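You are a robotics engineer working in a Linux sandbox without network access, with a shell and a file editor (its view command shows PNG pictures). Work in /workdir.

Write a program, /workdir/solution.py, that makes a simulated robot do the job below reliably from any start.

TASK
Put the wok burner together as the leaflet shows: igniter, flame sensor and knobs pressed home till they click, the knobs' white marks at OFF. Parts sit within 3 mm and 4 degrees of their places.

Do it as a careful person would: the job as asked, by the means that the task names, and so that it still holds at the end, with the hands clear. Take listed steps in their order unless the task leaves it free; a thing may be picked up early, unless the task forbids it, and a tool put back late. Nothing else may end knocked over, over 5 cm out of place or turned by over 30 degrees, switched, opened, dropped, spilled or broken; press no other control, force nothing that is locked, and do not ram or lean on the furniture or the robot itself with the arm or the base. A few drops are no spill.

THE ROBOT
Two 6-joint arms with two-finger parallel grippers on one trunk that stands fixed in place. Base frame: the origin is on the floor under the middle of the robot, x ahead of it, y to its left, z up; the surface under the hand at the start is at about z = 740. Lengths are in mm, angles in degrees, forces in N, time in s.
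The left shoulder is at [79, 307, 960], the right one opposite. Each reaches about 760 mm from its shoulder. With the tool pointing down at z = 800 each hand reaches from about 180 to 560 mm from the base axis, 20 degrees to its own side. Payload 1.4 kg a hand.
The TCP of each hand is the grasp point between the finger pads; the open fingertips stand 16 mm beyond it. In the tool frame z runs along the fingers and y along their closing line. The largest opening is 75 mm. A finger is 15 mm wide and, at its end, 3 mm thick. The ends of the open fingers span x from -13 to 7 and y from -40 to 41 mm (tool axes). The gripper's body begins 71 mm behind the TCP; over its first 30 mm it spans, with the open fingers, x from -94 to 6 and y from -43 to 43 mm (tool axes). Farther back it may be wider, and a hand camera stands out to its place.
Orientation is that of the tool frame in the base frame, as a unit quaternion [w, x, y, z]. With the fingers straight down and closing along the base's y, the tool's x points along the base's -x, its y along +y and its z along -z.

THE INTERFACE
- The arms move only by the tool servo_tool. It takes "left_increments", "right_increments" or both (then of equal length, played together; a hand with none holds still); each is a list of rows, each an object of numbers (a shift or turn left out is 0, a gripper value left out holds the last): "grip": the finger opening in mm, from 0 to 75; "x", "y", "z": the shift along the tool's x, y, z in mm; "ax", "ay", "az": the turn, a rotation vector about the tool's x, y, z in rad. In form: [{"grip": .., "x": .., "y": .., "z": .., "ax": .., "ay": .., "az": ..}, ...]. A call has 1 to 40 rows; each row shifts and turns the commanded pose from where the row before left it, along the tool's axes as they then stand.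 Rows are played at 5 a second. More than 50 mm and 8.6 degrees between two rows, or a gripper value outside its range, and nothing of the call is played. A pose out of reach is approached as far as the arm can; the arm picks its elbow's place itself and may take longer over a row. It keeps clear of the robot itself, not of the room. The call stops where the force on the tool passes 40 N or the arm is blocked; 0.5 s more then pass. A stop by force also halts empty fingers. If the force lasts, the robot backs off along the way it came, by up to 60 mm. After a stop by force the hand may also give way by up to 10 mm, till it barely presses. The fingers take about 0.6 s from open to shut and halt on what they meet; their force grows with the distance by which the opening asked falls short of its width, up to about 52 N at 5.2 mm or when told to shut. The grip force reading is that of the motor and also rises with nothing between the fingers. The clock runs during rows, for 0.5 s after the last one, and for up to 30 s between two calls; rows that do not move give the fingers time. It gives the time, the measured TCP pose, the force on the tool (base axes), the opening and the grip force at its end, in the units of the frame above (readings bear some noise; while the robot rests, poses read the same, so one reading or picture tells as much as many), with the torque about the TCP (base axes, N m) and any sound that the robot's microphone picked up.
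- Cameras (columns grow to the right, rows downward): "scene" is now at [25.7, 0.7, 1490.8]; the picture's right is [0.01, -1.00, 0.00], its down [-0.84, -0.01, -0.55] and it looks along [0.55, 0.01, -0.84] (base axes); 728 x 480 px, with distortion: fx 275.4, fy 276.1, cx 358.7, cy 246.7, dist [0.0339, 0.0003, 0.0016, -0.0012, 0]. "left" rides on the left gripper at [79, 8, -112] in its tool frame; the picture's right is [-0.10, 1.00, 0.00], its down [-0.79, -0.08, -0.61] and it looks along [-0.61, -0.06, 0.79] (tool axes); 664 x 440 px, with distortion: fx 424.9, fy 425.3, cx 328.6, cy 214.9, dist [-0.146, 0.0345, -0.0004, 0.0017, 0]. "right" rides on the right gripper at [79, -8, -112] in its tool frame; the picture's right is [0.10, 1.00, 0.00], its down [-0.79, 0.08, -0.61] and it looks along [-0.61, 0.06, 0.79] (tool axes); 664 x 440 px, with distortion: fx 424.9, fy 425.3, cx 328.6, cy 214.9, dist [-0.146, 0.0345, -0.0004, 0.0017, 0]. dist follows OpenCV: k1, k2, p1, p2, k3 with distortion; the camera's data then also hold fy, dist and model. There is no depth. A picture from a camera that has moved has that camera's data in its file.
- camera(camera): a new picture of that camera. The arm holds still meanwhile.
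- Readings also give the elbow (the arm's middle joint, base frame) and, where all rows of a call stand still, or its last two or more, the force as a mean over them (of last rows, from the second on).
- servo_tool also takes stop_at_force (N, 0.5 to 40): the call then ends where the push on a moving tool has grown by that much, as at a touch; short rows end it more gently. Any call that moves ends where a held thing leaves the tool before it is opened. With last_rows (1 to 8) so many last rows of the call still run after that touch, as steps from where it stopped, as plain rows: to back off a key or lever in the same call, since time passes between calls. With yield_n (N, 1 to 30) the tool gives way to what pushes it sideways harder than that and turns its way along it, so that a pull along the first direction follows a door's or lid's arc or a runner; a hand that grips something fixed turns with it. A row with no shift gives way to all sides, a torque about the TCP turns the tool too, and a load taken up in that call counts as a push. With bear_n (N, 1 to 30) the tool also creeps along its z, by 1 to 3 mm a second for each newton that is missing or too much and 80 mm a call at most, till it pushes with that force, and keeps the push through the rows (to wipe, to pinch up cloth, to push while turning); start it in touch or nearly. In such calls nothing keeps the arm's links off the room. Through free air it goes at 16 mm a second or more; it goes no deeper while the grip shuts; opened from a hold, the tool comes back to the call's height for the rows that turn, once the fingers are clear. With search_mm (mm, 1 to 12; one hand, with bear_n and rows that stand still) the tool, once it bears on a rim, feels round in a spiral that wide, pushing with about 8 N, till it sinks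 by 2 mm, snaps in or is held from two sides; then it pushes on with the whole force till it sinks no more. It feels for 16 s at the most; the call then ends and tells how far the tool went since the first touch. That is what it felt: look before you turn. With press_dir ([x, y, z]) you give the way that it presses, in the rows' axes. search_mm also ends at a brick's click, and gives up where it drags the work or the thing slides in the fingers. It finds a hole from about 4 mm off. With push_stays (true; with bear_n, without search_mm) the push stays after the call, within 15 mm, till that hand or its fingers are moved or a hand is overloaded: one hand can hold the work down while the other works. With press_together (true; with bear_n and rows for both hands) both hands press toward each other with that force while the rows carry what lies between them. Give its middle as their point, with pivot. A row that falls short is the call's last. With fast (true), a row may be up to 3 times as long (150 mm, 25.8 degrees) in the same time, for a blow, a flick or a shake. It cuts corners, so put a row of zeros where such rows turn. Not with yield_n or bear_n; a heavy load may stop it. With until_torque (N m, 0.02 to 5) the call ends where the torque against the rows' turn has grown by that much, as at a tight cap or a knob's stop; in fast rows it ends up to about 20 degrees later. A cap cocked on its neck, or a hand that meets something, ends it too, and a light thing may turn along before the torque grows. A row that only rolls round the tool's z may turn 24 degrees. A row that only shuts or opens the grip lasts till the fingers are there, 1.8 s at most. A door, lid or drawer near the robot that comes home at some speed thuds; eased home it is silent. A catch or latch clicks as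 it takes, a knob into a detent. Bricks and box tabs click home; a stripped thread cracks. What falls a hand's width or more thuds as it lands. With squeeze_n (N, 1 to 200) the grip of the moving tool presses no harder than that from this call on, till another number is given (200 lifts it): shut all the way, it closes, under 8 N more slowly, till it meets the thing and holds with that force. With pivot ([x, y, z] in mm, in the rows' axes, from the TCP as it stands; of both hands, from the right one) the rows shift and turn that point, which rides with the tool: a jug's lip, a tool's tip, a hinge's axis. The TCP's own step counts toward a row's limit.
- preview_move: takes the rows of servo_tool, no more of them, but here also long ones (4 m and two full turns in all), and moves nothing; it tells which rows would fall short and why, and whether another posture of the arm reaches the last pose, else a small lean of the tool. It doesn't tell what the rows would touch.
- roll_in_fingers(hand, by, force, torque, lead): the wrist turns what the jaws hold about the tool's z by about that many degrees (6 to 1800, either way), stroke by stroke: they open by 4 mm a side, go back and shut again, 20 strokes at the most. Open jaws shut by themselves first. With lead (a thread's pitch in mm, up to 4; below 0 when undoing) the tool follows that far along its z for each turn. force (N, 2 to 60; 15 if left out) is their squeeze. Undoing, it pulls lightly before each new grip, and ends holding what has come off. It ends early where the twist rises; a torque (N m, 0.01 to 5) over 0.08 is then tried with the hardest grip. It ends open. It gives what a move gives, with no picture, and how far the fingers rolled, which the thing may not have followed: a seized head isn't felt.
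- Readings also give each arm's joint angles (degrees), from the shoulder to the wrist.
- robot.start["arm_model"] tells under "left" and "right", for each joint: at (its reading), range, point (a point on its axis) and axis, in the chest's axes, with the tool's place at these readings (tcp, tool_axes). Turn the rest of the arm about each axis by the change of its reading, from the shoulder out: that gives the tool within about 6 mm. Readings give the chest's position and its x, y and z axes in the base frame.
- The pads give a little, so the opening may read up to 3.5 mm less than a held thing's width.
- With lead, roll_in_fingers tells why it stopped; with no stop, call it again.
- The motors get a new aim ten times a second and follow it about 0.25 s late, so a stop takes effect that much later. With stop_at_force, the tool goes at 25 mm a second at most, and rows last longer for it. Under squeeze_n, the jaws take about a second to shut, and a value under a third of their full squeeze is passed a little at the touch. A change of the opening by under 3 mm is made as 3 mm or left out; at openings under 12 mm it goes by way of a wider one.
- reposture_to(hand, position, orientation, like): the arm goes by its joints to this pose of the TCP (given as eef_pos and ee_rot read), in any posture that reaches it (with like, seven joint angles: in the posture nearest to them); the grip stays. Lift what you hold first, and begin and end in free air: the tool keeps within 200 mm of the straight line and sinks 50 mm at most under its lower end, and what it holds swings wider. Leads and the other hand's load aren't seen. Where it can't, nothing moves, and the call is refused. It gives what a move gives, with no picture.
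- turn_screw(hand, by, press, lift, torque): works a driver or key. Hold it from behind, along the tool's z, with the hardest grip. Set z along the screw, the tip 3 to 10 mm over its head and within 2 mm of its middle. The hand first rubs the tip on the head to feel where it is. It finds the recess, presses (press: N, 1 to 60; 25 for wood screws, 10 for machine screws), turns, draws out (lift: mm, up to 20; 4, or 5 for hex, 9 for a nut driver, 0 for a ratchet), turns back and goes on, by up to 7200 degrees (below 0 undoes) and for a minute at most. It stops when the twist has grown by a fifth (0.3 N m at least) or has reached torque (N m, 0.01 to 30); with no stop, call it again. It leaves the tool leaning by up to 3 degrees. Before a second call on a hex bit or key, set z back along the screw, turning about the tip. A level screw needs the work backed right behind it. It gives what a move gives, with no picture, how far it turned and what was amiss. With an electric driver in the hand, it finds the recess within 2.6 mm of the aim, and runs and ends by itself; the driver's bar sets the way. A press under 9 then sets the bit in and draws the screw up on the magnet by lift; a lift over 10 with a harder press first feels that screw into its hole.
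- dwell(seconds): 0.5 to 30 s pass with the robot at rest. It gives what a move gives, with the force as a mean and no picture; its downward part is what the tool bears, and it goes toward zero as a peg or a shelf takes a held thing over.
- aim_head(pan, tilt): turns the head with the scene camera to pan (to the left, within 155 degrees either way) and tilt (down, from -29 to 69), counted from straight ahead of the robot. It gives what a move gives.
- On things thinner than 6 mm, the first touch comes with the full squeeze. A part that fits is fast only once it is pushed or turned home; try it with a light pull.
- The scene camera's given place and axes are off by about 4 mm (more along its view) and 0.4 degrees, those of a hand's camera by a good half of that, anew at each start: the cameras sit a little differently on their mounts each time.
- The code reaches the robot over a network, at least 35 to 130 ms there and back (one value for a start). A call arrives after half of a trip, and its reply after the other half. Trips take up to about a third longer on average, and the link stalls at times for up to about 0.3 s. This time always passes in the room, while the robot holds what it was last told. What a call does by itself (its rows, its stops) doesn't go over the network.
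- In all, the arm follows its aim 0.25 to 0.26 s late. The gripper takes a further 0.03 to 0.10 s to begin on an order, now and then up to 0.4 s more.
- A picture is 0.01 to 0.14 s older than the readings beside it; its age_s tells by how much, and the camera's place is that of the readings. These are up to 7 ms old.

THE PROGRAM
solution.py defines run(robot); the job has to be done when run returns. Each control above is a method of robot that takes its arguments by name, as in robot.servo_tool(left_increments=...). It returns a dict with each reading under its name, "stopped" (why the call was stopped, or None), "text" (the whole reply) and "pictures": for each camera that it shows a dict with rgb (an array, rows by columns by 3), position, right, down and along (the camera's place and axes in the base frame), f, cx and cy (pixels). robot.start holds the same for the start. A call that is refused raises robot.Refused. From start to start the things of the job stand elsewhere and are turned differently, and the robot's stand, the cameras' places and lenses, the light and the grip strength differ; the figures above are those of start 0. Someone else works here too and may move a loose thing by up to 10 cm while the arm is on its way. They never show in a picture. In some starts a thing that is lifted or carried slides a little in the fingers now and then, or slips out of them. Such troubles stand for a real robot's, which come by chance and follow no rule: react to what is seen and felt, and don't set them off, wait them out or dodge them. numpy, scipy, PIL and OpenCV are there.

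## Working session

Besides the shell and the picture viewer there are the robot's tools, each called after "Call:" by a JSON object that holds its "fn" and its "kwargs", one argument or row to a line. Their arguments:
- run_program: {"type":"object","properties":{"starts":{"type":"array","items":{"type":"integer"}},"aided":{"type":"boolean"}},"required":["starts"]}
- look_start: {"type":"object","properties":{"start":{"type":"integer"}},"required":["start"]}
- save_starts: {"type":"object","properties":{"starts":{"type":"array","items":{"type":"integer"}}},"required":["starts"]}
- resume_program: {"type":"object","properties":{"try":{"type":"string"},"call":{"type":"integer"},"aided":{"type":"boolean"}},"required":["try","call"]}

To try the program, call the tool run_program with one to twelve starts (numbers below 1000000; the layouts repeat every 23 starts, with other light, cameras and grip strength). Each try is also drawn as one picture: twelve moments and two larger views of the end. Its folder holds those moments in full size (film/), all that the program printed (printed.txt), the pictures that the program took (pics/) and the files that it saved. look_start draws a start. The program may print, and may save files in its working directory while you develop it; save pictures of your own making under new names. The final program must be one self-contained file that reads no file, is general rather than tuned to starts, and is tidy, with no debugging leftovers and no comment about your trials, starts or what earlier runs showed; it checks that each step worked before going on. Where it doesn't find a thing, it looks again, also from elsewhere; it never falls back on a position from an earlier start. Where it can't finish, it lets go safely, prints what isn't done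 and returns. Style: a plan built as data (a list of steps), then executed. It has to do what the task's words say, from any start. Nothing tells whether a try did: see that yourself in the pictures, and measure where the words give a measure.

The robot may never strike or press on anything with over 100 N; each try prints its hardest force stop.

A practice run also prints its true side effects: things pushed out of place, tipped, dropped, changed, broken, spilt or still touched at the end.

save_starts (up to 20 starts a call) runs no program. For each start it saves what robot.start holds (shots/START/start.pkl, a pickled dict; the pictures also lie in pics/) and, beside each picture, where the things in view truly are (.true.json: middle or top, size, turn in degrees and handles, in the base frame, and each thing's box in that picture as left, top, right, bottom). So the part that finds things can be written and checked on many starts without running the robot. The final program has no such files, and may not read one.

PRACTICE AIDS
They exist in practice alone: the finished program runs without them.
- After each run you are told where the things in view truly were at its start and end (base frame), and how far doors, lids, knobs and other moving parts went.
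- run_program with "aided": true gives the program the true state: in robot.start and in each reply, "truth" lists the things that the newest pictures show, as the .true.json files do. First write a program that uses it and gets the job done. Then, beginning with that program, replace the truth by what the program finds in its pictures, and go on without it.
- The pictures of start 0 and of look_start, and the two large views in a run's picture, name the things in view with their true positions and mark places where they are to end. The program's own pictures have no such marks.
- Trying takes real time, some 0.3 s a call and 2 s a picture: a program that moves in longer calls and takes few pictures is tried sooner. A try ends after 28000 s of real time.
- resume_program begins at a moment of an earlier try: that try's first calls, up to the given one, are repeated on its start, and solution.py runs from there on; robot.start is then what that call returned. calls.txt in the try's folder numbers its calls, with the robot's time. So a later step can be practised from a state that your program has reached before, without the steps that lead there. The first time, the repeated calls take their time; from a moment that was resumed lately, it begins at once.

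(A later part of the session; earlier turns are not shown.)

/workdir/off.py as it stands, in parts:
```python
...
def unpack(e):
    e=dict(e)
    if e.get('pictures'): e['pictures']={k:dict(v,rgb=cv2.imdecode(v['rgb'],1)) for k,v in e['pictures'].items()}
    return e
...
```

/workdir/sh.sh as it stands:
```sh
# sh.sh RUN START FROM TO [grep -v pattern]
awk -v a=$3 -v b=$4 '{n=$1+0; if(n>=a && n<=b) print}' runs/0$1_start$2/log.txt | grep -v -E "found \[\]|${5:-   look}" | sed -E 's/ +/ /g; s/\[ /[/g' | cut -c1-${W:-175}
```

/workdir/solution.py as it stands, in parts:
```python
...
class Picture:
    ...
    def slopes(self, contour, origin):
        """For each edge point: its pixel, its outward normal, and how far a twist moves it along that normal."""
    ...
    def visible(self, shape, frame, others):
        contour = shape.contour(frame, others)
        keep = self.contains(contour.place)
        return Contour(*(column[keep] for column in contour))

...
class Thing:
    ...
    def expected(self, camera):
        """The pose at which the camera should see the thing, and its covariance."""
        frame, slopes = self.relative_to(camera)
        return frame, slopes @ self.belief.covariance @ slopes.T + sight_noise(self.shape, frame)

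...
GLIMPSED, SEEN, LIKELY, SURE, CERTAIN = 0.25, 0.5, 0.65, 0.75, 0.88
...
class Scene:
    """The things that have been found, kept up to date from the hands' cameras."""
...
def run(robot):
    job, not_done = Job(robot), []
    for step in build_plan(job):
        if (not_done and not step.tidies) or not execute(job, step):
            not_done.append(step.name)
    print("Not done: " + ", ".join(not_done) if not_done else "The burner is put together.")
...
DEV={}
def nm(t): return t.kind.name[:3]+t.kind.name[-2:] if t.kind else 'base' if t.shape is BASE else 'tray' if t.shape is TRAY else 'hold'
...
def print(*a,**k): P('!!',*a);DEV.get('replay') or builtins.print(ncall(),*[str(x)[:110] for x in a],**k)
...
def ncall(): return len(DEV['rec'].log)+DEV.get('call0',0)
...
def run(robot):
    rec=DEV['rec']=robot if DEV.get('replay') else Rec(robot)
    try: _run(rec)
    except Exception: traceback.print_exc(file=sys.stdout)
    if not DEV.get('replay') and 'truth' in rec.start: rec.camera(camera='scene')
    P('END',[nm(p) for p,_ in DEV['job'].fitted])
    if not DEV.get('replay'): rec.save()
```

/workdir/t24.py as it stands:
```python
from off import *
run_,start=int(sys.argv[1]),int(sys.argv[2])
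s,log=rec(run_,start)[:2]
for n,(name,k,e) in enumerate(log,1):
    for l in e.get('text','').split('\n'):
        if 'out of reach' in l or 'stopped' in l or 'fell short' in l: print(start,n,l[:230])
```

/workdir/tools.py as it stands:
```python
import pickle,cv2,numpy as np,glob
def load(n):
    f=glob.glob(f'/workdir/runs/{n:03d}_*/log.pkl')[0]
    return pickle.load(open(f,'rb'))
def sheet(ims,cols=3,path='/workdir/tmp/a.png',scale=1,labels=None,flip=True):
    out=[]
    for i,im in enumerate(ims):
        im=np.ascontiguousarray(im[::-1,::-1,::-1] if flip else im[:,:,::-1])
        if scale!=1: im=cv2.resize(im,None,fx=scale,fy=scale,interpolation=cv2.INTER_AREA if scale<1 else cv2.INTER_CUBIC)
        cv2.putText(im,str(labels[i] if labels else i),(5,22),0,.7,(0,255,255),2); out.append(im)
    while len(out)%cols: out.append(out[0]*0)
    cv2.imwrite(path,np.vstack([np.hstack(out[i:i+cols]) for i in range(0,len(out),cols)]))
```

View /workdir/tmp/a.png

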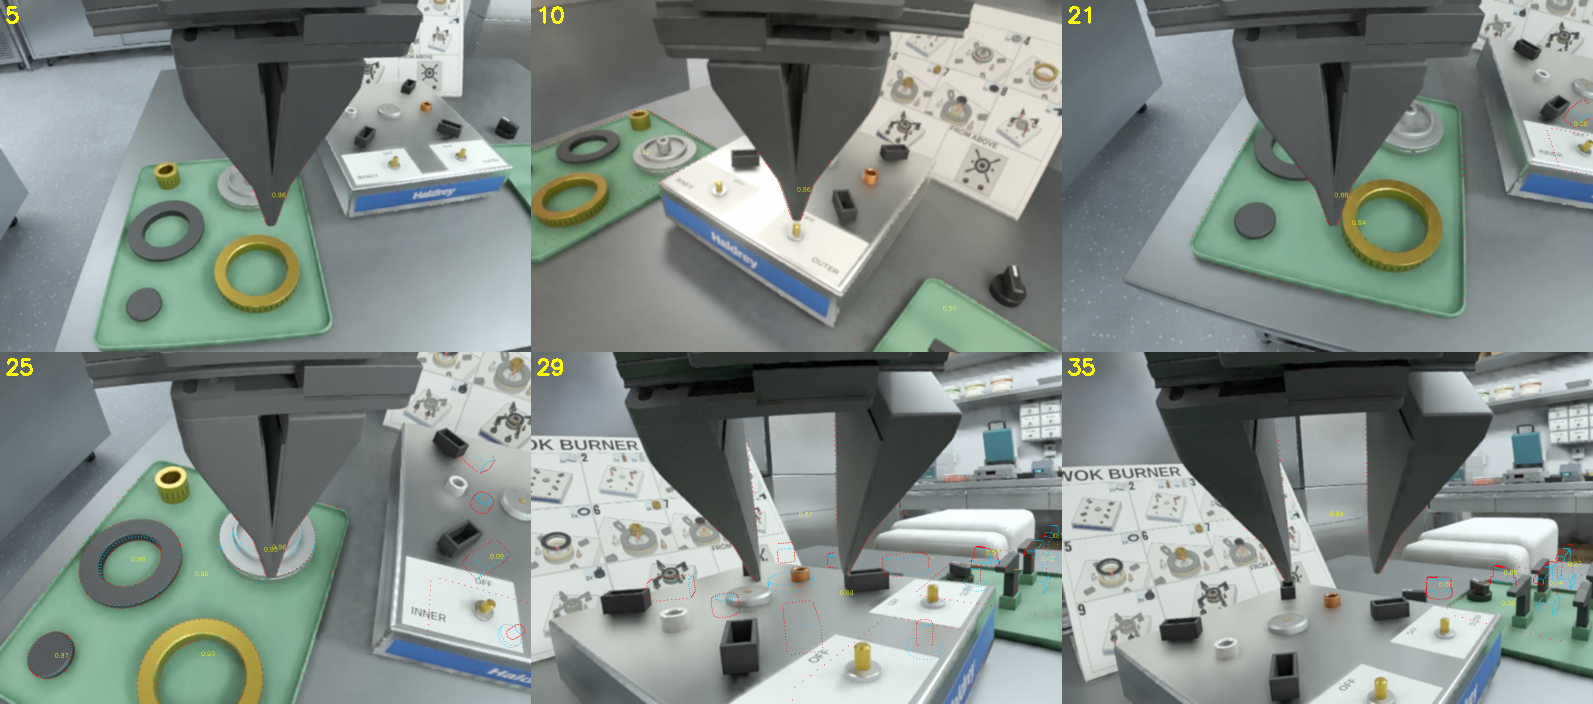

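```bash
cd /workdir && cat off.py | head -80; cat dev.py | head -120
```

```text
# offline helpers
import pickle,glob,time,sys,os
for f in sorted(glob.glob('/workdir/src/[a-y]_*.py')): exec(compile(open(f).read(),f,'exec'))
from tools import sheet
np.set_printoptions(suppress=True,linewidth=200,precision=2)
def rec(run,start=None):
    f=glob.glob(f'/workdir/runs/{run:03d}_start{"*" if start is None else start}*/rec.pkl')[0]
    return pickle.load(open(f,'rb'))
def unpack(e):
    e=dict(e)
    if e.get('pictures'): e['pictures']={k:dict(v,rgb=cv2.imdecode(v['rgb'],1)) for k,v in e['pictures'].items()}
    return e
class Replay:
    def __init__(s,run,start=None): s.start,s.log=rec(run,start)[:2];s.i=0;s.truth={}
    def __getattr__(s,name):
        def f(**kw):
            n,k,e=s.log[s.i];s.i+=1
            assert n==name,(n,name,s.i)
            for t in e.get('truth') or []: s.truth[(t['name'],tuple(t['centre']))]=t
            s.last=unpack(e);return s.last
        return f
def overlay(scene,arm,pic,scale=1.5):
    im=cv2.resize((255*(pic.rgb/255.)**.7).astype(np.uint8),None,fx=scale,fy=scale,interpolation=cv2.INTER_CUBIC);txt=[]
    for t in scene.things+([arm.fingers] if arm.fingers.shape and not arm.load else []):
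        fr=t.relative_to(arm.camera)[0];c=pic.visible(t.shape,fr,[] if t is arm.fingers else scene.surroundings(arm,t))
        if not len(c.place): continue
        P=pic.project(c.place)
        for p,o in zip(P,c.is_outline):
            u,v=((p+.5)*scale-.5).round().astype(int); im[v:v+2,u:u+2]=(255,0,0) if o else (0,200,255)
        txt.append((P.mean(0)*scale,'-' if t.score is None else '%.2f'%t.score))
    im=np.ascontiguousarray(im[::-1,::-1])
    for p,t in txt: cv2.putText(im,t,(int(im.shape[1]-p[0]),int(im.shape[0]-p[1])),0,.5,(255,255,0),1)
    return im
def stored(kind): return kind.stored or kind.shape

def state(n,path='/workdir/tmp/st/%04d.pkl'):
    import zlib,io
    G=globals()
    class U(pickle.Unpickler):
        def persistent_load(s,p):
            if p[0]=='robot': return None
            return G[p[0]] if len(p)==1 else G[p[0]][p[1]] if isinstance(p[1],int) else getattr(G[p[0]],p[1])
    o=U(io.BytesIO(zlib.decompress(open(path%n,'rb').read()))).load()
    if len(o)==2: return o[0]
    sc,arm,gr,e=o
    class One:
        def camera(s,camera): return unpack(e)
    sc.robot=One();return sc,arm,gr

# ======== dev wrappers
import time, traceback
np.set_printoptions(suppress=True,linewidth=200,precision=1)
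DEV={}
def nm(t): return t.kind.name[:3]+t.kind.name[-2:] if t.kind else 'base' if t.shape is BASE else 'tray' if t.shape is TRAY else 'hold'
def off_txt(f): return '%s tilt %.1f yaw %.1f'%(f[:3,3].round(1),tilt_of(f),yaw_of(f))
def wrapm(cls,name,after=None,before=None):
    o=getattr(cls,name)
    def f(s,*a,**k):
        if before: before(s,*a,**k)
        r=o(s,*a,**k)
        if after: after(s,r,*a,**k)
        return r
    setattr(cls,name,f)
import builtins
def P(*a):
    if 'f' not in DEV: DEV['f']=sys.stdout if DEV.get('replay') else open('log.txt','w')
    builtins.print('%3d %4.0f'%(ncall(),DEV['rec'].t),*a,flush=True,file=DEV['f'])
def print(*a,**k): P('!!',*a);DEV.get('replay') or builtins.print(ncall(),*[str(x)[:110] for x in a],**k)
def tr():
    t=[t for t in DEV['rec'].log[-1][2].get('truth') or [] if 'base' not in t['name'] and 'tray' not in t['name']]
    if not t or 'part' not in DEV: return ''
    t=min(t,key=lambda t:np.linalg.norm(np.array(t['centre'])-apply(DEV['part'].frame(),DEV['part'].shape.middle)))
    return 'TRUE %s y%d t%d'%(np.array(t['centre'],int),t['yaw'],t['tilt'])
def _look(s,r,arm,*a,**k):
    if DEV.get("on_look"): DEV["on_look"](s,arm,r)
    if "QUIET" in globals(): return
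    P('   look',arm.side[0],'f%.2f'%(arm.fingers.score or 0),' '.join('%s%.2f'%(nm(t),t.score) for t in s.things if t.score is not None))
wrapm(Scene,'look',_look)
wrapm(Scene,'search',lambda s,r,pic,arm,things,*a:P('   found',[(nm(t),t.frame()[:3,3].round().tolist(),round(float(t.score),2)) for t in things if t in s.things]))
wrapm(Mover,'steer',lambda s,r,arm,tool,tol=0:P('   steer err',gap(arm.frame(),tool)*[1,1,1,57,57,57],'lag',gap(arm.reading,arm.aim)[:3]))
wrapm(Hands,'take',before=lambda s,p,h:P('TAKE',nm(p),p.frame()[:3,3].round(),h.arm.side,'w',h.grip.width,'lean %.0f'%(180-tilt_of(h.hold)),'last' if h.is_last else 'stop',h.site.local[:3,3].round(),'cost %.0f'%h.cost),
      after=lambda s,r,p,h:P('  held: opening %.1f'%h.arm.opening,'vs plan',off_txt(h.hold@p.local())))
wrapm(Hands,'check_load',lambda s,r,arm,**k:P('   load',arm.load.local()[:3,3],'open %.1f'%arm.opening,'sc %.2f'%(arm.load.score or 0),'off',off_txt(s.misplacement(arm.load,DEV['hop'].site)),'wt %.0f'%tilt_of(arm.load.frame()),tr()))
wrapm(Hands,'put',before=lambda s,p,h:DEV.update(hop=h,part=p),after=lambda s,r,p,h:P('  put ->',r,off_txt(s.misplacement(p,h.site))))
wrapm(Hands,'hand_over',before=lambda s,p,h:(DEV.update(hop=h.relay,part=p),P('HANDOVER to',h.arm.side,'lean %.0f'%(180-tilt_of(h.hold)),'at',off_txt(s.scene.site_frame(h.relay.site)),'cost %.0f'%h.cost)),after=lambda s,r,p,h:P('  handed: opening %.1f'%h.arm.opening,'vs plan',off_txt(h.hold@p.local())))
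_make_out=make_out
def make_out(views,kind,relief,spot,hints):
    r=_make_out(views,kind,relief,spot,hints);P('MADE OUT',kind.name,spot.round(),'%.2f'%r[0],r[1] is not None and off_txt(r[1]@pose(kind.shape.middle)),[(t['centre'],t['yaw'],t['tilt']) for t in DEV['rec'].log[-1][2].get('truth') or [] if np.linalg.norm(t['centre']-spot)<50 and 'tray' not in t['name']]);return r
wrapm(Planner,'tug',lambda s,r:(DEV.update(part=s.part),P('DRAG',nm(s.part),s.part.frame()[:3,3].round(),r.arm.side,r.grip,'tilt %.0f'%(180-tilt_of(s.part.frame()@r.hold)),(s.part.frame()@r.hold)[:3,:3].round(2).tolist())))
wrapm(Hands,'sink',before=lambda s,p,h,c:P('  sink',c))
wrapm(Hands,'release',lambda s,r,arm,*g:DEV.get('part') and DEV.get('hop') and P('  released',off_txt(s.misplacement(DEV['part'],DEV['hop'].site)),tr()))
wrapm(Hands,'slide_base',before=lambda s,g:(DEV.pop('part',0),P('SLIDE',off_txt(s.scene.base.frame()),'to',off_txt(g))),after=lambda s,r,g:P('  slid',off_txt(s.scene.base.frame())))
def _send(s,r,rows,aims=None):
    d=DEV['rec'].log[-1][2]
    if d.get('heard'): P('   HEARD',d['heard'])
    f=sys._getframe(3).f_code.co_name,sys._getframe(4).f_code.co_name
    if 'drag_base' in f+(sys._getframe(2).f_code.co_name,): P('    drag',*[(arm.reading[:3,3].round(),np.array(d[arm.side+'_wrist_force'])) for arm in rows],[(t['centre'],t['yaw'],t['tilt']) for t in d.get('truth') or [] if 'base' in t['name']])
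    if {'sink','press','draw_nearer'}&set(f) and 'steer' not in f and 'travel' not in f:
        for arm in rows: P('    ',f[1] if f[0]=='glide' else f[0],arm.side[0],'lag',gap(arm.reading,arm.aim)[:3],'F',np.array(d[arm.side+'_wrist_force']),'off' if arm.load else '',off_txt(DEV['job'].hands.misplacement(arm.load,DEV['hop'].site)) if arm.load else arm.reading[:3,3],tr())
import sys
wrapm(Mover,'send',_send)
wrapm(Hands,'drag_base',lambda s,r,g:P('  dragged',off_txt(s.scene.base.frame())))
wrapm(Job,'__init__',lambda s,r,robot:DEV.update(job=s))
import pickle,io,base64,zlib
def dumps(obj):
    G=globals();ids={}
    for n,v in list(G.items()):
        if isinstance(v,type) and n[0].isupper() and v.__module__==Job.__module__: ids[id(v)]=(n,)
        if n.isupper() and isinstance(v,(Shape,Kind,Grip)): ids[id(v)]=(n,)
        if n.isupper() and isinstance(v,Kind):
            ids[id(v.shape)]=(n,'shape')
            if v.stored: ids[id(v.stored)]=(n,'stored')
    for k,s in enumerate(SEATS): ids[id(s)]=('SEATS',k)
    ids[id(DEV['rec'])]=('robot',)
    class Pk(pickle.Pickler):
        def persistent_id(s,o): return ids.get(id(o))
    f=io.BytesIO();Pk(f).dump(obj);return zlib.compress(f.getvalue())
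def loads(b):
    G=globals()
    class U(pickle.Unpickler):
        def persistent_load(s,p):
            if p[0]=='robot': return DEV['rec']
            return G[p[0]] if len(p)==1 else G[p[0]][p[1]] if isinstance(p[1],int) else getattr(G[p[0]],p[1])
    return U(io.BytesIO(zlib.decompress(b))).load()
def ncall(): return len(DEV['rec'].log)+DEV.get('call0',0)
def keep(job,*a):
    open(DEV.get('dir','.')+'/job_%04d.pkl'%ncall(),'wb').write(dumps((job,ncall())))
wrapm(Job,'fit',before=keep);wrapm(Job,'put_base_back',before=keep)
_run=run
def run(robot):
    rec=DEV['rec']=robot if DEV.get('replay') else Rec(robot)
    try: _run(rec)
    except Exception: traceback.print_exc(file=sys.stdout)
    if not DEV.get('replay') and 'truth' in rec.start: rec.camera(camera='scene')
    P('END',[nm(p) for p,_ in DEV['job'].fitted])
    if not DEV.get('replay'): rec.save()
```

```bash
cd /workdir && cat > t25.py <<'EOF'
# doubt vs score of large things in the first calls: python t25.py RUN START
import sys,glob,os
import off
from off import Replay
run_,start=map(int,sys.argv[1:3])
d=glob.glob(f'/workdir/runs/{run_:03d}_start{start}')[0]
exec(compile(open(d+'/solution.py').read(),'sol','exec'))
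out=[]
class Rp(Replay):
    t=0
    def __init__(s,*a):
        super().__init__(*a);s.full=s.log;s.log=[];s.Refused=KeyError
    def __getattr__(s,name):
        def f(**kw):
            if ncall()>=36: builtins.print(start,' | '.join(out),flush=True);os._exit(0)
            n,k,e=s.full[len(s.log)]
            s.log.append((n,k,e));s.last=off.unpack(e);return s.last
        return f
r=Rp(run_,start);DEV['replay']=True;DEV['dir']='tmp/st';DEV['f']=open('/dev/null','w')
o=Scene.track
def track(s,pic,arm,thing,others,least=SEEN):
    if thing.shape is not None and thing is not arm.fingers:
        e,c=thing.expected(arm.camera)
        sl=pic.slopes(pic.visible(thing.shape,e,others),e[:3,3])[2]
        doubt=math.sqrt(((sl@c)*sl).sum()/max(len(sl),1))
    else: doubt=0
    r=o(s,pic,arm,thing,others,least)
    if doubt>7 and thing.score: out.append('%d%s %s d%.0f s%.2f n%d'%(ncall(),arm.side[0],nm(thing),doubt,thing.score,len(sl)))
    return r
Scene.track=track
run(r)
EOF
(for s in 102 103 106 107 111 112 113 114 115 116; do echo 33 $s; done; for s in 101 104 105 108 109 110; do echo 32 $s; done; for s in 85 86 87 88 90 93 96 100; do echo 31 $s; done) | OMP_NUM_THREADS=1 OPENBLAS_NUM_THREADS=1 xargs -P2 -L1 python t25.py 2>&1 | cut -c1-260
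```

```text
Still running in the background as job /tmp/bash_jobs.1000/ce06be8fed78 (pid 12396).
```

```bash
cat /tmp/bash_jobs.1000/ce06be8fed78/stdout; cd /workdir; W=200 bash sh.sh 33 107 520 640 "look" | head -90
```

```text
523 950 steer err [1.9 -0.5 3.4 0.3 -0.3 -0.2] lag [2.8 -2.1 -2.6]
534 960 steer err [-1.6 -0.7 -2.5 0. 0.3 0.3] lag [2.1 -2.2 -3. ]
536 961 held: opening 12.9 vs plan [-0.3 -1.2 -1.1] tilt 0.2 yaw -0.5
539 971 load [17.4 0.3 27.8] open 12.9 sc 0.48 off [-1.3 -3.3 63. ] tilt 0.8 yaw -0.3 wt 1 TRUE [322 -48 891] y-90 t1
540 975 steer err [-0.7 -1.3 -1.5 -0.1 0.1 0.1] lag [1.9 -3. -1.3]
541 975 load [17.1 0.1 28.1] open 12.9 sc 0.86 off [-0.1 1.4 21.2] tilt 0.6 yaw -0.2 wt 0 TRUE [326 -49 850] y-90 t0
542 976 steer err [0.1 -0.2 -0.9 -0.2 0.3 -0.3] lag [2. -3.1 -1.9]
542 976 sink None
543 979 sink r lag [1.3 -3.7 -4.9] F [-2.4 -1.4 3.6] off [-0.8 0.8 1.3] tilt 0.1 yaw 0.0 TRUE [325 -49 830] y-89 t1
544 979 load [17.2 0.4 28.1] open 12.9 sc 0.87 off [-0.3 0.7 1.2] tilt 0.4 yaw 0.3 wt 0 TRUE [325 -49 830] y-89 t1
547 984 HEARD snap
550 987 released [-0.1 0.8 0.1] tilt 0.6 yaw 0.6 TRUE [325 -49 829] y-90 t0
550 987 !! Trying to fit the knob: a move was cut short.
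552 994 TAKE knoob [324. -51. 815.] left w 13 lean 5 last [55. -110. 74.] cost 7
557 1013 steer err [1.3 1.1 1.1 0. -0.2 0.2] lag [2.5 -0.2 -2.5]
560 1016 steer err [0.6 -0.5 1.3 -0.1 0. -0.1] lag [3.4 0.4 -3.8]
562 1017 held: opening 13.3 vs plan [0.4 -0.2 1.1] tilt 0.5 yaw 0.6
563 1019 press l lag [-2.8 10.4 -23.5] F [3. -3. 9.2] off [-0.1 0.3 -0.9] tilt 0.4 yaw 0.2 TRUE [325 -49 829] y-90 t0
564 1020 press l lag [-6.5 17.2 -39.3] F [1.7 -2. 13.6] off [-0.5 -0. -1.7] tilt 0.4 yaw 0.1 TRUE [325 -49 829] y-90 t0
565 1022 press l lag [-10. 25.3 -54.7] F [2.2 -2.3 19.7] off [-0.8 0.1 -2.4] tilt 0.5 yaw 0.2 TRUE [325 -49 829] y-90 t0
566 1023 press l lag [-14.4 33.3 -69.4] F [-0.3 0.8 25.1] off [-1.6 0.2 -3.4] tilt 0.6 yaw 0.2 TRUE [325 -49 829] y-90 t0
567 1025 press l lag [-17.2 40.5 -78.8] F [-0.2 0.5 28.5] off [-3.8 -1.8 -9.3] tilt 0.9 yaw -0.1 TRUE [325 -49 829] y-90 t0
568 1028 put -> None [0.6 -0. -0.3] tilt 0.9 yaw -0.2
573 1033 released [0.3 0.4 -0.3] tilt 0.3 yaw 0.6 TRUE [325 -49 829] y-90 t0
579 1052 TAKE knoob [324. -52. 815.] left w 13 lean 5 last [55. -110. 74.] cost 7
586 1077 steer err [1. 0.5 1.9 -0. -0.2 0. ] lag [3.7 -1.1 -1.3]
592 1083 steer err [-0.7 -0.1 0.3 -0.2 0.2 0.1] lag [1.5 -1.5 -3.3]
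594 1084 held: opening 13.7 vs plan [0.6 -0.9 0.4] tilt 0.7 yaw 0.6
595 1086 press l lag [-3.8 9.1 -22.9] F [2.3 -2.2 7.9] off [-0.1 0.3 -1.5] tilt 0.4 yaw -0.1 TRUE [325 -49 829] y-90 t0
596 1087 press l lag [-6.8 16.4 -38.8] F [-0.2 0.8 12.8] off [-0.5 0.4 -2.3] tilt 0.5 yaw -0.2 TRUE [325 -49 829] y-90 t0
597 1089 press l lag [-11.6 23.1 -54. ] F [-3.2 3.4 18.5] off [-1.1 0.8 -3.4] tilt 0.7 yaw -0.1 TRUE [325 -49 829] y-90 t0
598 1090 press l lag [-14.1 32. -69.2] F [-0.7 0.9 22.9] off [-1.7 0.4 -3.9] tilt 0.7 yaw -0.1 TRUE [325 -49 829] y-90 t0
599 1092 press l lag [-17.1 38.3 -78.6] F [-0.4 0.9 28.4] off [-4.5 -1.6 -9.8] tilt 0.9 yaw -0.1 TRUE [325 -49 829] y-90 t0
600 1095 put -> None [0.2 0.3 -0.8] tilt 1.2 yaw -0.2
605 1101 released [0.2 0.5 -0.5] tilt 0.3 yaw 0.5 TRUE [325 -49 829] y-90 t0
611 1120 TAKE knoob [324. -52. 815.] left w 13 lean 5 last [55. -110. 74.] cost 7
616 1143 steer err [0.6 0.3 -0.8 0.1 0.1 0.1] lag [2.4 -1.5 -3.5]
621 1148 steer err [-0.4 -0.5 0.9 -0.1 -0.2 -0.1] lag [3.2 0.8 -2. ]
623 1149 held: opening 13.3 vs plan [0.4 -0.9 0.7] tilt 0.2 yaw 0.7
624 1151 press l lag [-3.7 9.1 -23.3] F [3.2 -4.8 9.3] off [0.3 0.1 -1.2] tilt 0.5 yaw 0.1 TRUE [325 -49 829] y-90 t0
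625 1152 press l lag [-6.6 16. -39.1] F [2.7 -3.1 13.9] off [-0.1 0.1 -2. ] tilt 0.9 yaw 0.0 TRUE [325 -49 829] y-90 t0
626 1154 press l lag [-10.3 23.4 -54.4] F [-1. 1.1 17.7] off [-0.5 -0.2 -3.1] tilt 0.8 yaw -0.1 TRUE [325 -49 829] y-90 t0
627 1155 press l lag [-13.5 31.5 -68.9] F [-1. 1.3 24.3] off [-1.4 -0.4 -4.5] tilt 0.6 yaw -0.0 TRUE [325 -49 829] y-90 t0
628 1157 press l lag [-16.4 38.6 -79.2] F [-0.2 -0.7 29.5] off [-4. -1.7 -9.5] tilt 0.9 yaw -0.1 TRUE [325 -49 829] y-90 t0
629 1160 put -> None [0.5 0. -0.6] tilt 1.1 yaw -0.1
634 1166 released [0.2 0.4 -0.5] tilt 0.4 yaw 0.7 TRUE [325 -49 829] y-90 t0
640 1185 TAKE knoob [324. -52. 815.] left w 13 lean 5 last [55. -110. 74.] cost 7
```

```bash
cd /workdir; cat calls.py; python calls.py 33 107 542 550 | cut -c1-420; python t24.py 33 107 | cut -c1-400; cat /tmp/bash_jobs.1000/ce06be8fed78/stdout
```

```text
# python calls.py RUN START FROM TO: readings per call
import off,sys,numpy as np
run,st,a,b=map(int,sys.argv[1:5]);s,log=off.rec(run,st)[:2];c0=int(sys.argv[5]) if len(sys.argv)>5 else 0
for i in range(a,b+1):
    n,k,e=log[i-1-c0]
    if n=='camera': print(i,'cam',k['camera']);continue
    for sd in ('left','right'):
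        if sd+'_increments' in k:
            r=k[sd+'_increments'];print(i,sd[0],len(r),'rows',np.array([sum(x.get(c,0) for x in r) for c in 'xyz']).round(1),e[sd+'_eef_pos'],'F',e[sd+'_wrist_force'],'o',e[sd+'_opening'],np.array(e[sd+'_joint angles'])[[0,1,3,4,5,6]].round(),e['stopped'] or '',e.get('heard') or '')
542 r 2 rows [ 5.  -0.3  3.7] [321.0, -41.5, 872.2] F [-0.1, 0.7, 1.5] o 12.9 [ 55.   9. 126.  15. 124.  47.]  
543 r 10 rows [12.1 -0.5 13.1] [321.9, -41.0, 857.3] F [-2.4, -1.4, 3.6] o 12.9 [ 55.  11. 128.  12. 124.  47.]  
544 cam right
545 r 8 rows [ 35.7 -16.4   4.1] [319.4, -39.6, 856.2] F [0.0, -1.7, 8.4] o 12.9 [ 56.  12. 128.  12. 124.  48.]  
546 r 1 rows [0. 0. 0.] [319.4, -39.6, 856.2] F [-0.1, -0.6, 8.2] o 12.9 [ 56.  12. 128.  12. 124.  48.]  
547 r 1 rows [0 0 0] [316.2, -42.3, 851.3] F [-1.7, -2.7, 7.5] o 28.9 [ 56.  12. 128.  13. 124.  48.]  snap
548 r 6 rows [  5.4  -2.7 -18.6] [293.4, -47.5, 848.6] F [0.7, 1.1, 0.4] o 29.3 [ 58.  11. 128.  18. 122.  50.]  
549 r 5 rows [  0.   0. -40.] [260.5, -57.9, 872.1] F [1.2, -1.1, -1.7] o 29.3 [ 62.   6. 127.  31. 124.  55.]  
550 cam right
107 545 right hand out of reach, approached as far as the arm can: row 7 (row 7: the arm would meet the robot's body; short by 4.0 mm and 1.0 degrees)
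```

```bash
cd /workdir; cat src/i_planner.py; cat src/c_models.py
```

```text
# ---------------------------------------------------------------- choosing arms and grips

# A site for a part: the thing that it lies on, its pose from there in the base's axes, and how deep the part sinks in.
Site = namedtuple("Site", "on local entry")
# A hop carries a part to a site: `hold` is the tool's pose on the part, `spin` the part's turn on the site. A `relay`
# is the hop of the other hand that picks the part up and holds it out.
Hop = namedtuple("Hop", "cost arm grip hold site spin is_last relay", defaults=(None, np.eye(4), False, None))
HOP_COST, GRIP_PLAY, BACK_OFF, KEEP_OFF = 5.0, 16, 60, 150
MEETING_PLACES = [(350, 0, 0), (430, 0, 0)]


def backed(tool, way):
    return tool @ pose((0, 0, -way))


def strain(arm, tool):
    """Straight wrists and bent elbows work best."""
    joints = arm.chain.inverse(tool)
    if joints is None:
        return math.inf
    swivel, _, elbow, _, yaw, roll = np.degrees(joints)
    excess = [(60 - elbow) / 12, (swivel - 50) / 8, (abs(yaw - 90) - 55) / 10, abs(roll) / 70, (abs(roll) - 100) / 5]
    return np.square(np.maximum(excess, 0)).sum()


def awkwardness(arm, tool):
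    """So does a steep hand."""
    lean, bank = np.degrees([math.atan2(-tool[2, 0], -tool[2, 2]), math.asin(np.clip(tool[2, 1], -1, 1))])
    return strain(arm, tool) + ((lean - 10) / 25) ** 2 + (bank / 20) ** 2


def hands_clash(offer, grip, hold):
    """Whether two hands get in each other's way while one comes to the part and the other leaves it."""
    def states(width, tool):
        return [(finger_bulk(width), tool)] + [(finger_bulk(width + GRIP_PLAY), backed(tool, way)) for way in (0, 20, BACK_OFF)]

    giver, taker = states(offer.grip.width, offer.hold), states(grip.width, hold)
    return any(clearance(*one, *other) < 1.5 or clearance(HAND, one[1], HAND, other[1]) < 15
               or clearance(HAND, one[1], *other) < 8 or clearance(*one, HAND, other[1]) < 8
               for one, other in [(giver[0], state) for state in taker] + [(state, taker[0]) for state in giver[1:]])


class Planner:
    """Finds the easiest way for a part to its seat, by way of stops where it is taken anew."""

    def __init__(self, scene, part):
        self.scene, self.part = scene, part
        self.obstacles = [(thing.shape, thing.frame()) for thing in scene.things if thing is not part]
        self.spins = [pose(yaw=turn) for turn in (ANY_TURN if part.is_round else [0])]

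    def room(self, shape, frame, more=()):
        above_table = apply(frame, shape.points)[:, 2].min() - TABLE
        return min([above_table] + [clearance(shape, frame, *obstacle) for obstacle in [*self.obstacles, *more]])

    def crowding(self, arm, grip, tool, part_frame):
        """The cost of working near other things or where the hand had trouble; infinite if it can't come and go."""
        ways = [arm.nearest(backed(tool, way)) for way in (0, 20, BACK_OFF + 5)]
        ends = [arm.chain.inverse(arm.reading_for(shifted(tool, rise * UP))) for rise in (0, self.part.kind.entry + 6)]
        if any(way is None for way in ways + ends):
            return math.inf
        part, fingers = [(self.part.shape, part_frame)], finger_bulk(grip.width + GRIP_PLAY)
        hand_room, finger_room = (min(self.room(shape, way, part) for way in ways) for shape in (HAND, fingers))
        if hand_room < 1 or finger_room < 0.3:
            return math.inf
        offs = [np.square(gap(tool, other) / sigmas(60, 15)) for its_arm, other in self.part.mishaps if its_arm is arm]
        mishaps = sum(2.5 * math.exp(-off[:3].sum()) + 5 * math.exp(-off.sum()) for off in offs)
        return (max(20 - hand_room, 0) / 9) ** 2 + max(2 - finger_room, 0) ** 2 + mishaps

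    def hazard(self, stop):
        """The cost of standing the part down there: somewhere new, held steady, and well away from the table's edge."""
        frame = self.scene.site_frame(stop)
        off = inv(frame) @ self.part.frame()
        if np.linalg.norm(off[:3, 3]) < 8 and tilt_of(off) < 10 and (self.part.is_round or abs(yaw_of(off)) < 10):
            return math.inf
        if not stop.entry and self.room(self.part.kind.shape, shifted(frame, 3 * UP)) < 2:
            return math.inf
        return (not stop.entry) + max(120 - (frame[0, 3] - self.scene.table_edge()), 0) / 30

    def offers(self):
        """A few different ways to pick up a fallen part as it lies."""
        frame, shape, offers = self.part.frame(), self.part.shape, []
        holds = [(pinch, depth, spin @ hold) for pinch in self.part.kind.pinches for depth in (3, 8)
                 for hold in pinch_poses(pinch, depth) for spin in self.spins if (frame @ spin @ hold)[2, 2] < -0.5]
        options = [Hop(awkwardness(arm, frame @ hold) + 3 / depth, arm, pinch, hold)
                   for arm in self.scene.mover.arms for pinch, depth, hold in holds]
        for hop in sorted((hop for hop in options if hop.cost < math.inf), key=lambda hop: hop.cost):
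            is_new = all(hop.arm is not other.arm or hop.grip is not other.grip
                         or np.linalg.norm(gap(hop.hold, other.hold)[3:]) > 0.5 for other in offers)
            if is_new and len(offers) < 12 and clearance(finger_bulk(hop.grip.width + 8), hop.hold, shape, np.eye(4)) > 0:
                cost = hop.cost + self.crowding(hop.arm, hop.grip, frame @ hop.hold, frame)
                offers += [hop._replace(cost=cost)] * bool(cost < math.inf)
        return offers

    def meetings(self, offer, arm, hold):
        """The offer with each of the sites in the air at which both hands can hold the part, each from its own side."""
        across = unit(offer.hold[:3, 2] - hold[:3, 2]) * np.sign(arm.chain.points[0, 1])
        ahead = unit(np.cross(across, offer.hold[:3, 0]))
        axes = np.array([ahead, across, np.cross(ahead, across)])
        points = np.vstack([self.part.shape.points, apply(hold, HAND.points), apply(offer.hold, HAND.points)])
        for place, sweep in itertools.product(MEETING_PLACES, range(0, 360, 30)):
            frame = pose(place, rot([0, math.radians(sweep), 0]) @ axes)
            frame[2, 3] = TRAVEL_HEIGHT - apply(frame, points)[:, 2].min()
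            cost = strain(offer.arm, frame @ offer.hold)
            if cost < math.inf:
                cost += (strain(arm, frame @ hold) + strain(arm, backed(frame @ hold, KEEP_OFF))) / 2
                site = Site(self.scene.base, inv(self.scene.base.frame()) @ frame, 0)
                yield offer._replace(cost=offer.cost + cost + (frame[2, 3] - TRAVEL_HEIGHT) / 50, site=site)

    def relay(self, offers, arm, grip, hold):
        """The easiest way for the other hand to bring the part to this hold; None if there is none."""
        facing = [offer for offer in offers if offer.arm is not arm and offer.hold[:3, 2] @ hold[:3, 2] < 0.3]
        meetings = [hop for offer in facing if not hands_clash(offer, grip, hold)
                    for hop in self.meetings(offer, arm, hold) if hop.cost < math.inf]
        return min(meetings, key=lambda hop: hop.cost, default=None)

    def tug(self):
        """How fingertips can pull a far knob nearer by its bar, which turns into line as they close: arm, hold, way."""
        frame, options = self.part.frame(), []
        for arm, tip, turn, lean, roll in itertools.product(
                self.scene.mover.arms, BAR_TIPS, range(-20, 25, 5), range(30, 62, 2), range(-30, 45, 15)):
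            spot = apply(frame, tip.spot)
            tool = tool_pose(spot, arm.outward(spot) + turn, lean) @ pose(yaw=roll) @ pose(-pad_spot(3))
            askew = math.degrees(math.acos(min(abs(tool[:3, 1] @ frame[:3, tip.axis]), 1)))
            if askew < 50 and arm.chain.inverse(arm.reading_for(tool)) is not None:
                room = self.room(HAND, tool)
                options += [((askew / 15) ** 2 + (max(15 - room, 0) / 4) ** 2, arm, tip, tool)] * bool(room > 1)
        if not options:
            raise Failed("no hand can get at it")
        _, arm, tip, tool = min(options, key=lambda option: option[0])
        return Hop(0, arm, tip._replace(width=tip.width + 10), inv(frame) @ tool)

    def first_hop(self, stops, seat, by_relay=False):
        """The first hop of the best route, with the cost of the whole route; None if there is no route."""
        stops = [stop for stop in stops if self.hazard(stop) < math.inf]
        kind, spins, sites = self.part.kind, self.spins, [None, *stops, seat]
        frames = [self.part.frame()] + [self.scene.site_frame(site) for site in sites[1:]]
        holds = [(arm, grip, lean, grip_pose(grip, turn, lean)) for arm in self.scene.mover.arms
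                 for grip in kind.grips for turn in grip.turns for lean in range(-15, 60, 5)]
        costs = np.array([[[awkwardness(arm, frame @ spin @ hold) for spin in spins]
                           for arm, _, _, hold in holds] for frame in frames])
        costs[1:-1] += np.array([self.hazard(site) for site in stops]).reshape(-1, 1, 1)
        if kind.clicks:  # it takes a straight push, and a knob's turn is best seen along its bar
            costs[-1] += np.array([[(lean / 14) ** 2 + 15 * (kind is KNOB) * hold[Y, Y] ** 2] for _, _, lean, hold in holds])
        checked, relays = set(), {}
        if by_relay:
            offers, costs[0] = self.offers(), math.inf
            for (k, (arm, grip, lean, hold)), spin in itertools.product(enumerate(holds), range(0, len(spins), 2)):
                if lean % 15 == 0 and (relay := self.relay(offers, arm, grip, spins[spin] @ hold)):
                    relays[k, spin], costs[0, k, spin] = relay, relay.cost + HOP_COST
                    checked.add((0, k, spin))
        while True:
            best = costs.min(2)
            hops = best[:, None] + best[None] + HOP_COST
            if by_relay and kind is KNOB:  # its mark has to be seen first
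                hops[0, [site is seat for site in sites]] = math.inf
            totals, previous = shortest_path(hops.min(2), indices=0, return_predecessors=True)
            if math.isinf(totals[-1]):
                return None
            node, choices = len(sites) - 1, []
            while node:
                k = hops[previous[node], node].argmin()
                choices += [(end, k, costs[end, k].argmin()) for end in (node, previous[node])]
                node = previous[node]
            if checked.issuperset(choices):
                break
            for node, k, spin in set(choices) - checked:
                arm, grip, _, hold = holds[k]
                costs[node, k, spin] += self.crowding(arm, grip, frames[node] @ spins[spin] @ hold, frames[node])
            checked.update(choices)
        (node, k, put), (_, _, taken) = choices[-2:]
        arm, grip, _, hold = holds[k]
        return Hop(totals[-1], arm, grip, spins[taken] @ hold, sites[node], spins[put] @ inv(spins[taken]),
                   node == len(sites) - 1, relays.get((k, taken)))


# ---------------------------------------------------------------- the things of the job and the hand

PLATE = 70.0
BASE_HALF = np.array([130.0, 145.0, 0.0])
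BURNER = np.array([0.0, 30.0, 0.0])
SLOTS = [pose(BURNER + 105 * heading(turn) + PLATE * UP, yaw=turn) for turn in (45, 135, 225, 315)]
SPINDLES = [pose((x, -110, 74)) for x in (-55, 55)]
BASE = Shape([box(*BASE_HALF[:2], 10, PLATE - 0.3, HIDDEN), Tube(20, PLATE, 77, METAL, 0, BURNER[:2], 1.5),
              Tube(9.8, PLATE, 82, WHITE, 6.2, (-72, 30)), Tube(9.8, PLATE, 82, WARM, 6.2, (72, 30))]
             + [box(18.5, 9.5, 0, 16, BLACK, slot) for slot in SLOTS]
             + [Tube(4, 74, 86, WARM, 0, spindle[:2, 3]) for spindle in SPINDLES]
             + [Tube(9, PLATE, 74, METAL, 0, spindle[:2, 3]) for spindle in SPINDLES],
             [rectangle(x, x + 99.3, -138, -72.7, PLATE, WHITE) for x in (-121.2, 21.9)])

TRAY_HALF, TRAY_FLOOR, TRAY_TO_EDGE = np.array([135.0, 159.5]), 4.0, 205.0
TRAY = Shape([box(130, 155, 0, TRAY_FLOOR - 0.3, HIDDEN)]
             + [box(2, 155, 0, 9.5, HIDDEN, pose((x, 0, 0))) for x in (-132, 132)]
             + [box(130, 2, 0, 9.5, HIDDEN, pose((0, y, 0))) for y in (-156.5, 156.5)],
             [rectangle(-135, 135, -159.5, 159.5, 10, GREEN)], tolerance=1.0)

# A grip: the width between the fingers, how low their tips go on the part, how far the tips reach past the spot that
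# they hold, where that spot lies on the part, and the hand's headings that suit it.
Grip = namedtuple("Grip", "width floor depth spot turns", defaults=((0, 0), (0,)))
ANY_TURN, LENGTHWISE = tuple(range(0, 360, 15)), (0, 180)
SLOT_GRIP = Grip(19, 3.0, 9)

# A pinch picks up a part that has fallen over: the width, the spot held, and the part's axis that the fingers close along.
Pinch = namedtuple("Pinch", "width spot axis")
X, Y, Z = range(3)

# A kind of part: `entry` is how deep it sinks into its seat, `clicks` whether it has to be pressed home, and `stored`
# its shape together with the holder that it stands in on the tray.
Kind = namedtuple("Kind", "name shape grips pinches entry is_round clicks stored", defaults=(True, False, None))


def pin(name, look, tip):
    top = [Tube(4, 29, 31, METAL, rounding=0.3), Tube(tip, 31, 42, METAL)]
    return Kind(name, Shape([Tube(6, 0, 29, look), *top]), [Grip(12, 16, 8)], [Pinch(12, (0, 0, 5), X)], 12, clicks=True,
                stored=Shape([Tube(6, 11, 29, look), *top, Tube(10, 0, 12, METAL, 7)]))


IGNITER, SENSOR = pin("igniter", WHITE, 1.6), pin("flame sensor", WARM, 2.9)
BODY = Kind("burner body", Shape([Tube(52, 0, 15.5, METAL), Tube(52, 15.5, 16, WHITE, rounding=0.2),
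                                  Tube(37, 16, 23, METAL, 33), Tube(11, 16, 36, METAL, rounding=2)]),
            [Grip(22, 19, 9)], [Pinch(22, (0, 0, 30), X), Pinch(16, (45, 0, 8), Z)], 7)
OUTER_CROWN = Kind("outer crown", Shape([Tube(52, 0, 17, WARM, 38)]), [Grip(14, 9, 5, (0, y)) for y in (-45, 45)],
                   [Pinch(14, (45, 0, 8.5), X), Pinch(17, (45, 0, 8.5), Z)], 7)
CAP_RING = Kind("outer cap ring", Shape([Tube(54, 7, 13, BLACK, 32.7), Tube(37, 0, 7, BLACK, 32.7)]),
                [Grip(21, 2, 7, (0, y)) for y in (-43.5, 43.5)],
                [Pinch(21, (43.5, 0, 8.5), X), Pinch(6, (47, 0, 10), Z)], 7)
INNER_CROWN = Kind("inner crown", Shape([Tube(19, 0, 28, WARM, 12.4)]), [Grip(38, 15, 7)],
                   [Pinch(38, (0, 0, 7), X), Pinch(28, (12, 0, 14), Z)], 20)
INNER_CAP = Kind("inner cap", Shape([Tube(21, 7, 13.4, BLACK), Tube(11, 0, 7, BLACK)]), [Grip(42, 3.5, 7)],
                 [Pinch(42, (0, 0, 9), X), Pinch(22, (0, 0, 3), X), Pinch(13, (5, 0, 7), Z)], 7)
SUPPORT_ARM = Hull([(x, y, z) for x, heights in ((-14.8, (46, 65.8)), (-60.3, (55.8, 62.7)))
                    for z in heights for y in (-6, 6)], BLACK, 0.6)
POST_AND_ARM = [box(14.8, 6, 0, 66, BLACK, rounding=0.6), SUPPORT_ARM]
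SUPPORT = Kind("pan support", Shape(POST_AND_ARM),
               [Grip(12, 38, 16, (0, 0), LENGTHWISE), Grip(12, 43, 14, (-20, 0), LENGTHWISE)],
               [Pinch(width, (0, 0, z), axis) for width, axis in ((30, X), (12, Y)) for z in (10, 25)]
               + [Pinch(12, (-42, 0, 58), axis) for axis in (Y, Z)], 16, False,
               stored=Shape(POST_AND_ARM + [box(18.6, 9.7, 0, 16, METAL)]))
KNOB = Kind("knob", Shape([Tube(21, 0, 12.3, BLACK), box(6.5, 19.6, 10, 30, BLACK, rounding=1.6)],
                          [rectangle(-1.6, 1.6, 2.6, 18.6, 30.6, WHITE)], is_glossy=True),
            [Grip(13, 15, 9, (0, 0), (90, 270)), Grip(39, 17, 5, (0, 0), LENGTHWISE), Grip(42, 2.5, 6, (0, 0), ANY_TURN)],
            [Pinch(42, (0, 0, 6), X), Pinch(42, (0, 0, 6), Y), Pinch(13, (0, 0, 22), X), Pinch(30, (0, 0, 15), Z)],
            12, False, True)
BAR_TIPS = [pinch for side in (-1, 1) for pinch in (Pinch(13, (0, 15 * side, 26), X), Pinch(39, (3 * side, 0, 26), Y))]

# A seat: the kind of part that belongs there, the kind that it rests on (None for the base), and its pose from there.
Seat = namedtuple("Seat", "kind on local")
SEATS = ([Seat(IGNITER, None, pose((-72, 30, PLATE))), Seat(SENSOR, None, pose((72, 30, PLATE))),
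          Seat(BODY, None, pose(BURNER + PLATE * UP)), Seat(OUTER_CROWN, BODY, pose(16 * UP)),
          Seat(CAP_RING, OUTER_CROWN, pose(10 * UP)), Seat(INNER_CROWN, BODY, pose(16 * UP)),
          Seat(INNER_CAP, INNER_CROWN, pose(21 * UP))]
         + [Seat(SUPPORT, None, slot) for slot in SLOTS] + [Seat(KNOB, None, spindle) for spindle in SPINDLES])
BARE_SPOTS = [(0, -110, PLATE), (-108, 30, PLATE), (108, 30, PLATE), (0, 122, PLATE)]

FINGERTIP = 15.5
# Levels of a finger in the tool frame: z, its far and near x, and its thickness.
FINGER = [(FINGERTIP, -4, 7, 2), (8, -11, 8, 3), (-18, -30, 9.2, 6.5), (-47, -55, 9.5, 19), (-72, -70, 10, 26)]
CARRIAGE = box(56, 68, -105, -54, BLACK, pose((-44, 0, 0)))
WRIST = box(45, 45, -220, -105, HIDDEN, pose((-44, 0, 0)))
CAMERA = box(22, 30, -26, 8, HIDDEN, pose((79, 0, -112), rot([0, -0.66, 0])))
HAND = Shape([CARRIAGE, WRIST, CAMERA])


def finger_solids(opening, margins):
    levels = [[(x, opening / 2 + y, z + margin) for x in (far - margin, near + margin) for y in (-margin, thick + margin)]
              for (z, far, near, thick), margin in zip(FINGER, margins)]
    return [Hull(np.vstack(piece) * (1, side, 1), BLACK) for side in (1, -1) for piece in (levels[:3], levels[2:])]


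@functools.lru_cache(None)
def finger_bulk(opening):
    """The room that the fingers need."""
    return Shape(finger_solids(opening, (0, 0, 0, 5, 5)))


@functools.lru_cache(None)
def hand_shadow(opening):
    """What the hand hides from its own camera."""
    return Shape(finger_solids(opening, [1.2] * len(FINGER)) + [CARRIAGE])


def finger_borders(opening):
    far = np.array([(-10.1, 0, 9), (-20.4, 0, -4), (-28.9, 0, -18), (-38.5, 0, -33)])
    near = np.array([(8.5, 1.5, 10), (8.2, 2.9, 5), (8.1, 5.3, -9), (9.2, 6.5, -18), (9.3, 12.8, -33)])
    borders = []
    for side in (1, -1):
        for corners, facing in [(near[::-side], (1, 0, 0))] + [(far[::side], (0, -side, 0))] * (opening > 25):
            borders.append(stroke((corners + [0, opening / 2, 0]) * [1, side, 1], facing, BLACK))
    return Shape([], borders)


def pad_spot(depth):
    """The middle of the pads, that far from the fingertips, in the tool frame."""
    return np.array([1.5 - 0.42 * depth, 0, FINGERTIP - depth])


def grip_pose(grip, turn, lean):
    """The tool's pose in the frame of the part that it holds."""
    tool = tool_pose((0, 0, 0), turn, lean)
    spot, lowest = apply(tool, [pad_spot(grip.depth), (FINGER[0][2], 0, FINGERTIP)])
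    return shifted(tool, (*(grip.spot - spot[:2]), grip.floor - lowest[2]))


def pinch_poses(pinch, depth):
    """The tool's poses in the frame of the part, from all around the line that the fingers close along."""
    axes = np.roll(np.eye(3), pinch.axis - Y, axis=0)
    return [pose(pinch.spot, axes @ rot([0, math.radians(turn), 0])) @ pose(yaw=roll) @ pose(-pad_spot(depth))
            for turn in ANY_TURN for roll in LENGTHWISE]
```

```bash
cd /workdir; cat /tmp/bash_jobs.1000/ce06be8fed78/stdout; cat t24.py; ps aux | grep t25 | head -5
```

```text
102 8r tray d19 s0.35 n18 | 10r tray d11 s0.54 n69 | 10r tray d8 s0.93 n26
103 10r tray d11 s0.70 n73
107 8r tray d19 s0.58 n29
106 8r tray d19 s0.43 n33 | 10r tray d11 s0.50 n71 | 10r tray d7 s0.93 n28
111 8r tray d19 s0.23 n10 | 10r tray d12 s0.69 n70 | 10r tray d8 s0.86 n27
112 10r tray d12 s0.56 n71
113 10r tray d12 s0.62 n75 | 10r tray d9 s0.50 n21
114 8r tray d19 s0.46 n26 | 10r tray d11 s0.65 n69 | 10r tray d7 s0.82 n26
116 8r tray d19 s0.53 n21
115 8r tray d19 s0.59 n36
101 10r tray d11 s0.68 n68 | 10r tray d7 s0.88 n29
104 8r tray d19 s0.44 n32 | 10r tray d11 s0.58 n66 | 10r tray d7 s0.84 n27
105 8r tray d19 s0.40 n28 | 10r tray d11 s0.54 n68
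108 8r tray d19 s0.71 n25 | 10r tray d7 s0.60 n68
109 8r tray d19 s0.42 n16 | 10r tray d12 s0.50 n72 | 10r tray d8 s0.94 n29
110 8r tray d19 s0.07 n13 | 10r tray d12 s0.58 n77
85 8r tray d19 s0.36 n21 | 10r tray d11 s0.61 n69 | 10r tray d8 s0.93 n29
86 8r tray d19 s0.43 n19 | 10r tray d11 s0.62 n71 | 10r tray d8 s0.94 n29
87 8r tray d19 s0.07 n14 | 10r tray d12 s0.54 n76
88 8r tray d19 s0.12 n12 | 10r tray d12 s0.63 n71 | 10r tray d8 s0.87 n27
90 8r tray d19 s0.06 n9 | 10r tray d11 s0.70 n72 | 10r tray d8 s0.93 n26
93 8r tray d19 s0.55 n21
96 8r tray d19 s0.06 n18 | 10r tray d11 s0.59 n69 | 10r tray d8 s0.86 n28
100 10r tray d10 s0.63 n73 | 10r tray d7 s0.88 n24
from off import *
run_,start=int(sys.argv[1]),int(sys.argv[2])
s,log=rec(run_,start)[:2]
for n,(name,k,e) in enumerate(log,1):
    for l in e.get('text','').split('\n'):
        if 'out of reach' in l or 'stopped' in l or 'fell short' in l: print(start,n,l[:230])
agent    12509  0.0  0.0   4320  2676 ?        S    03:27   0:00 grep t25
```

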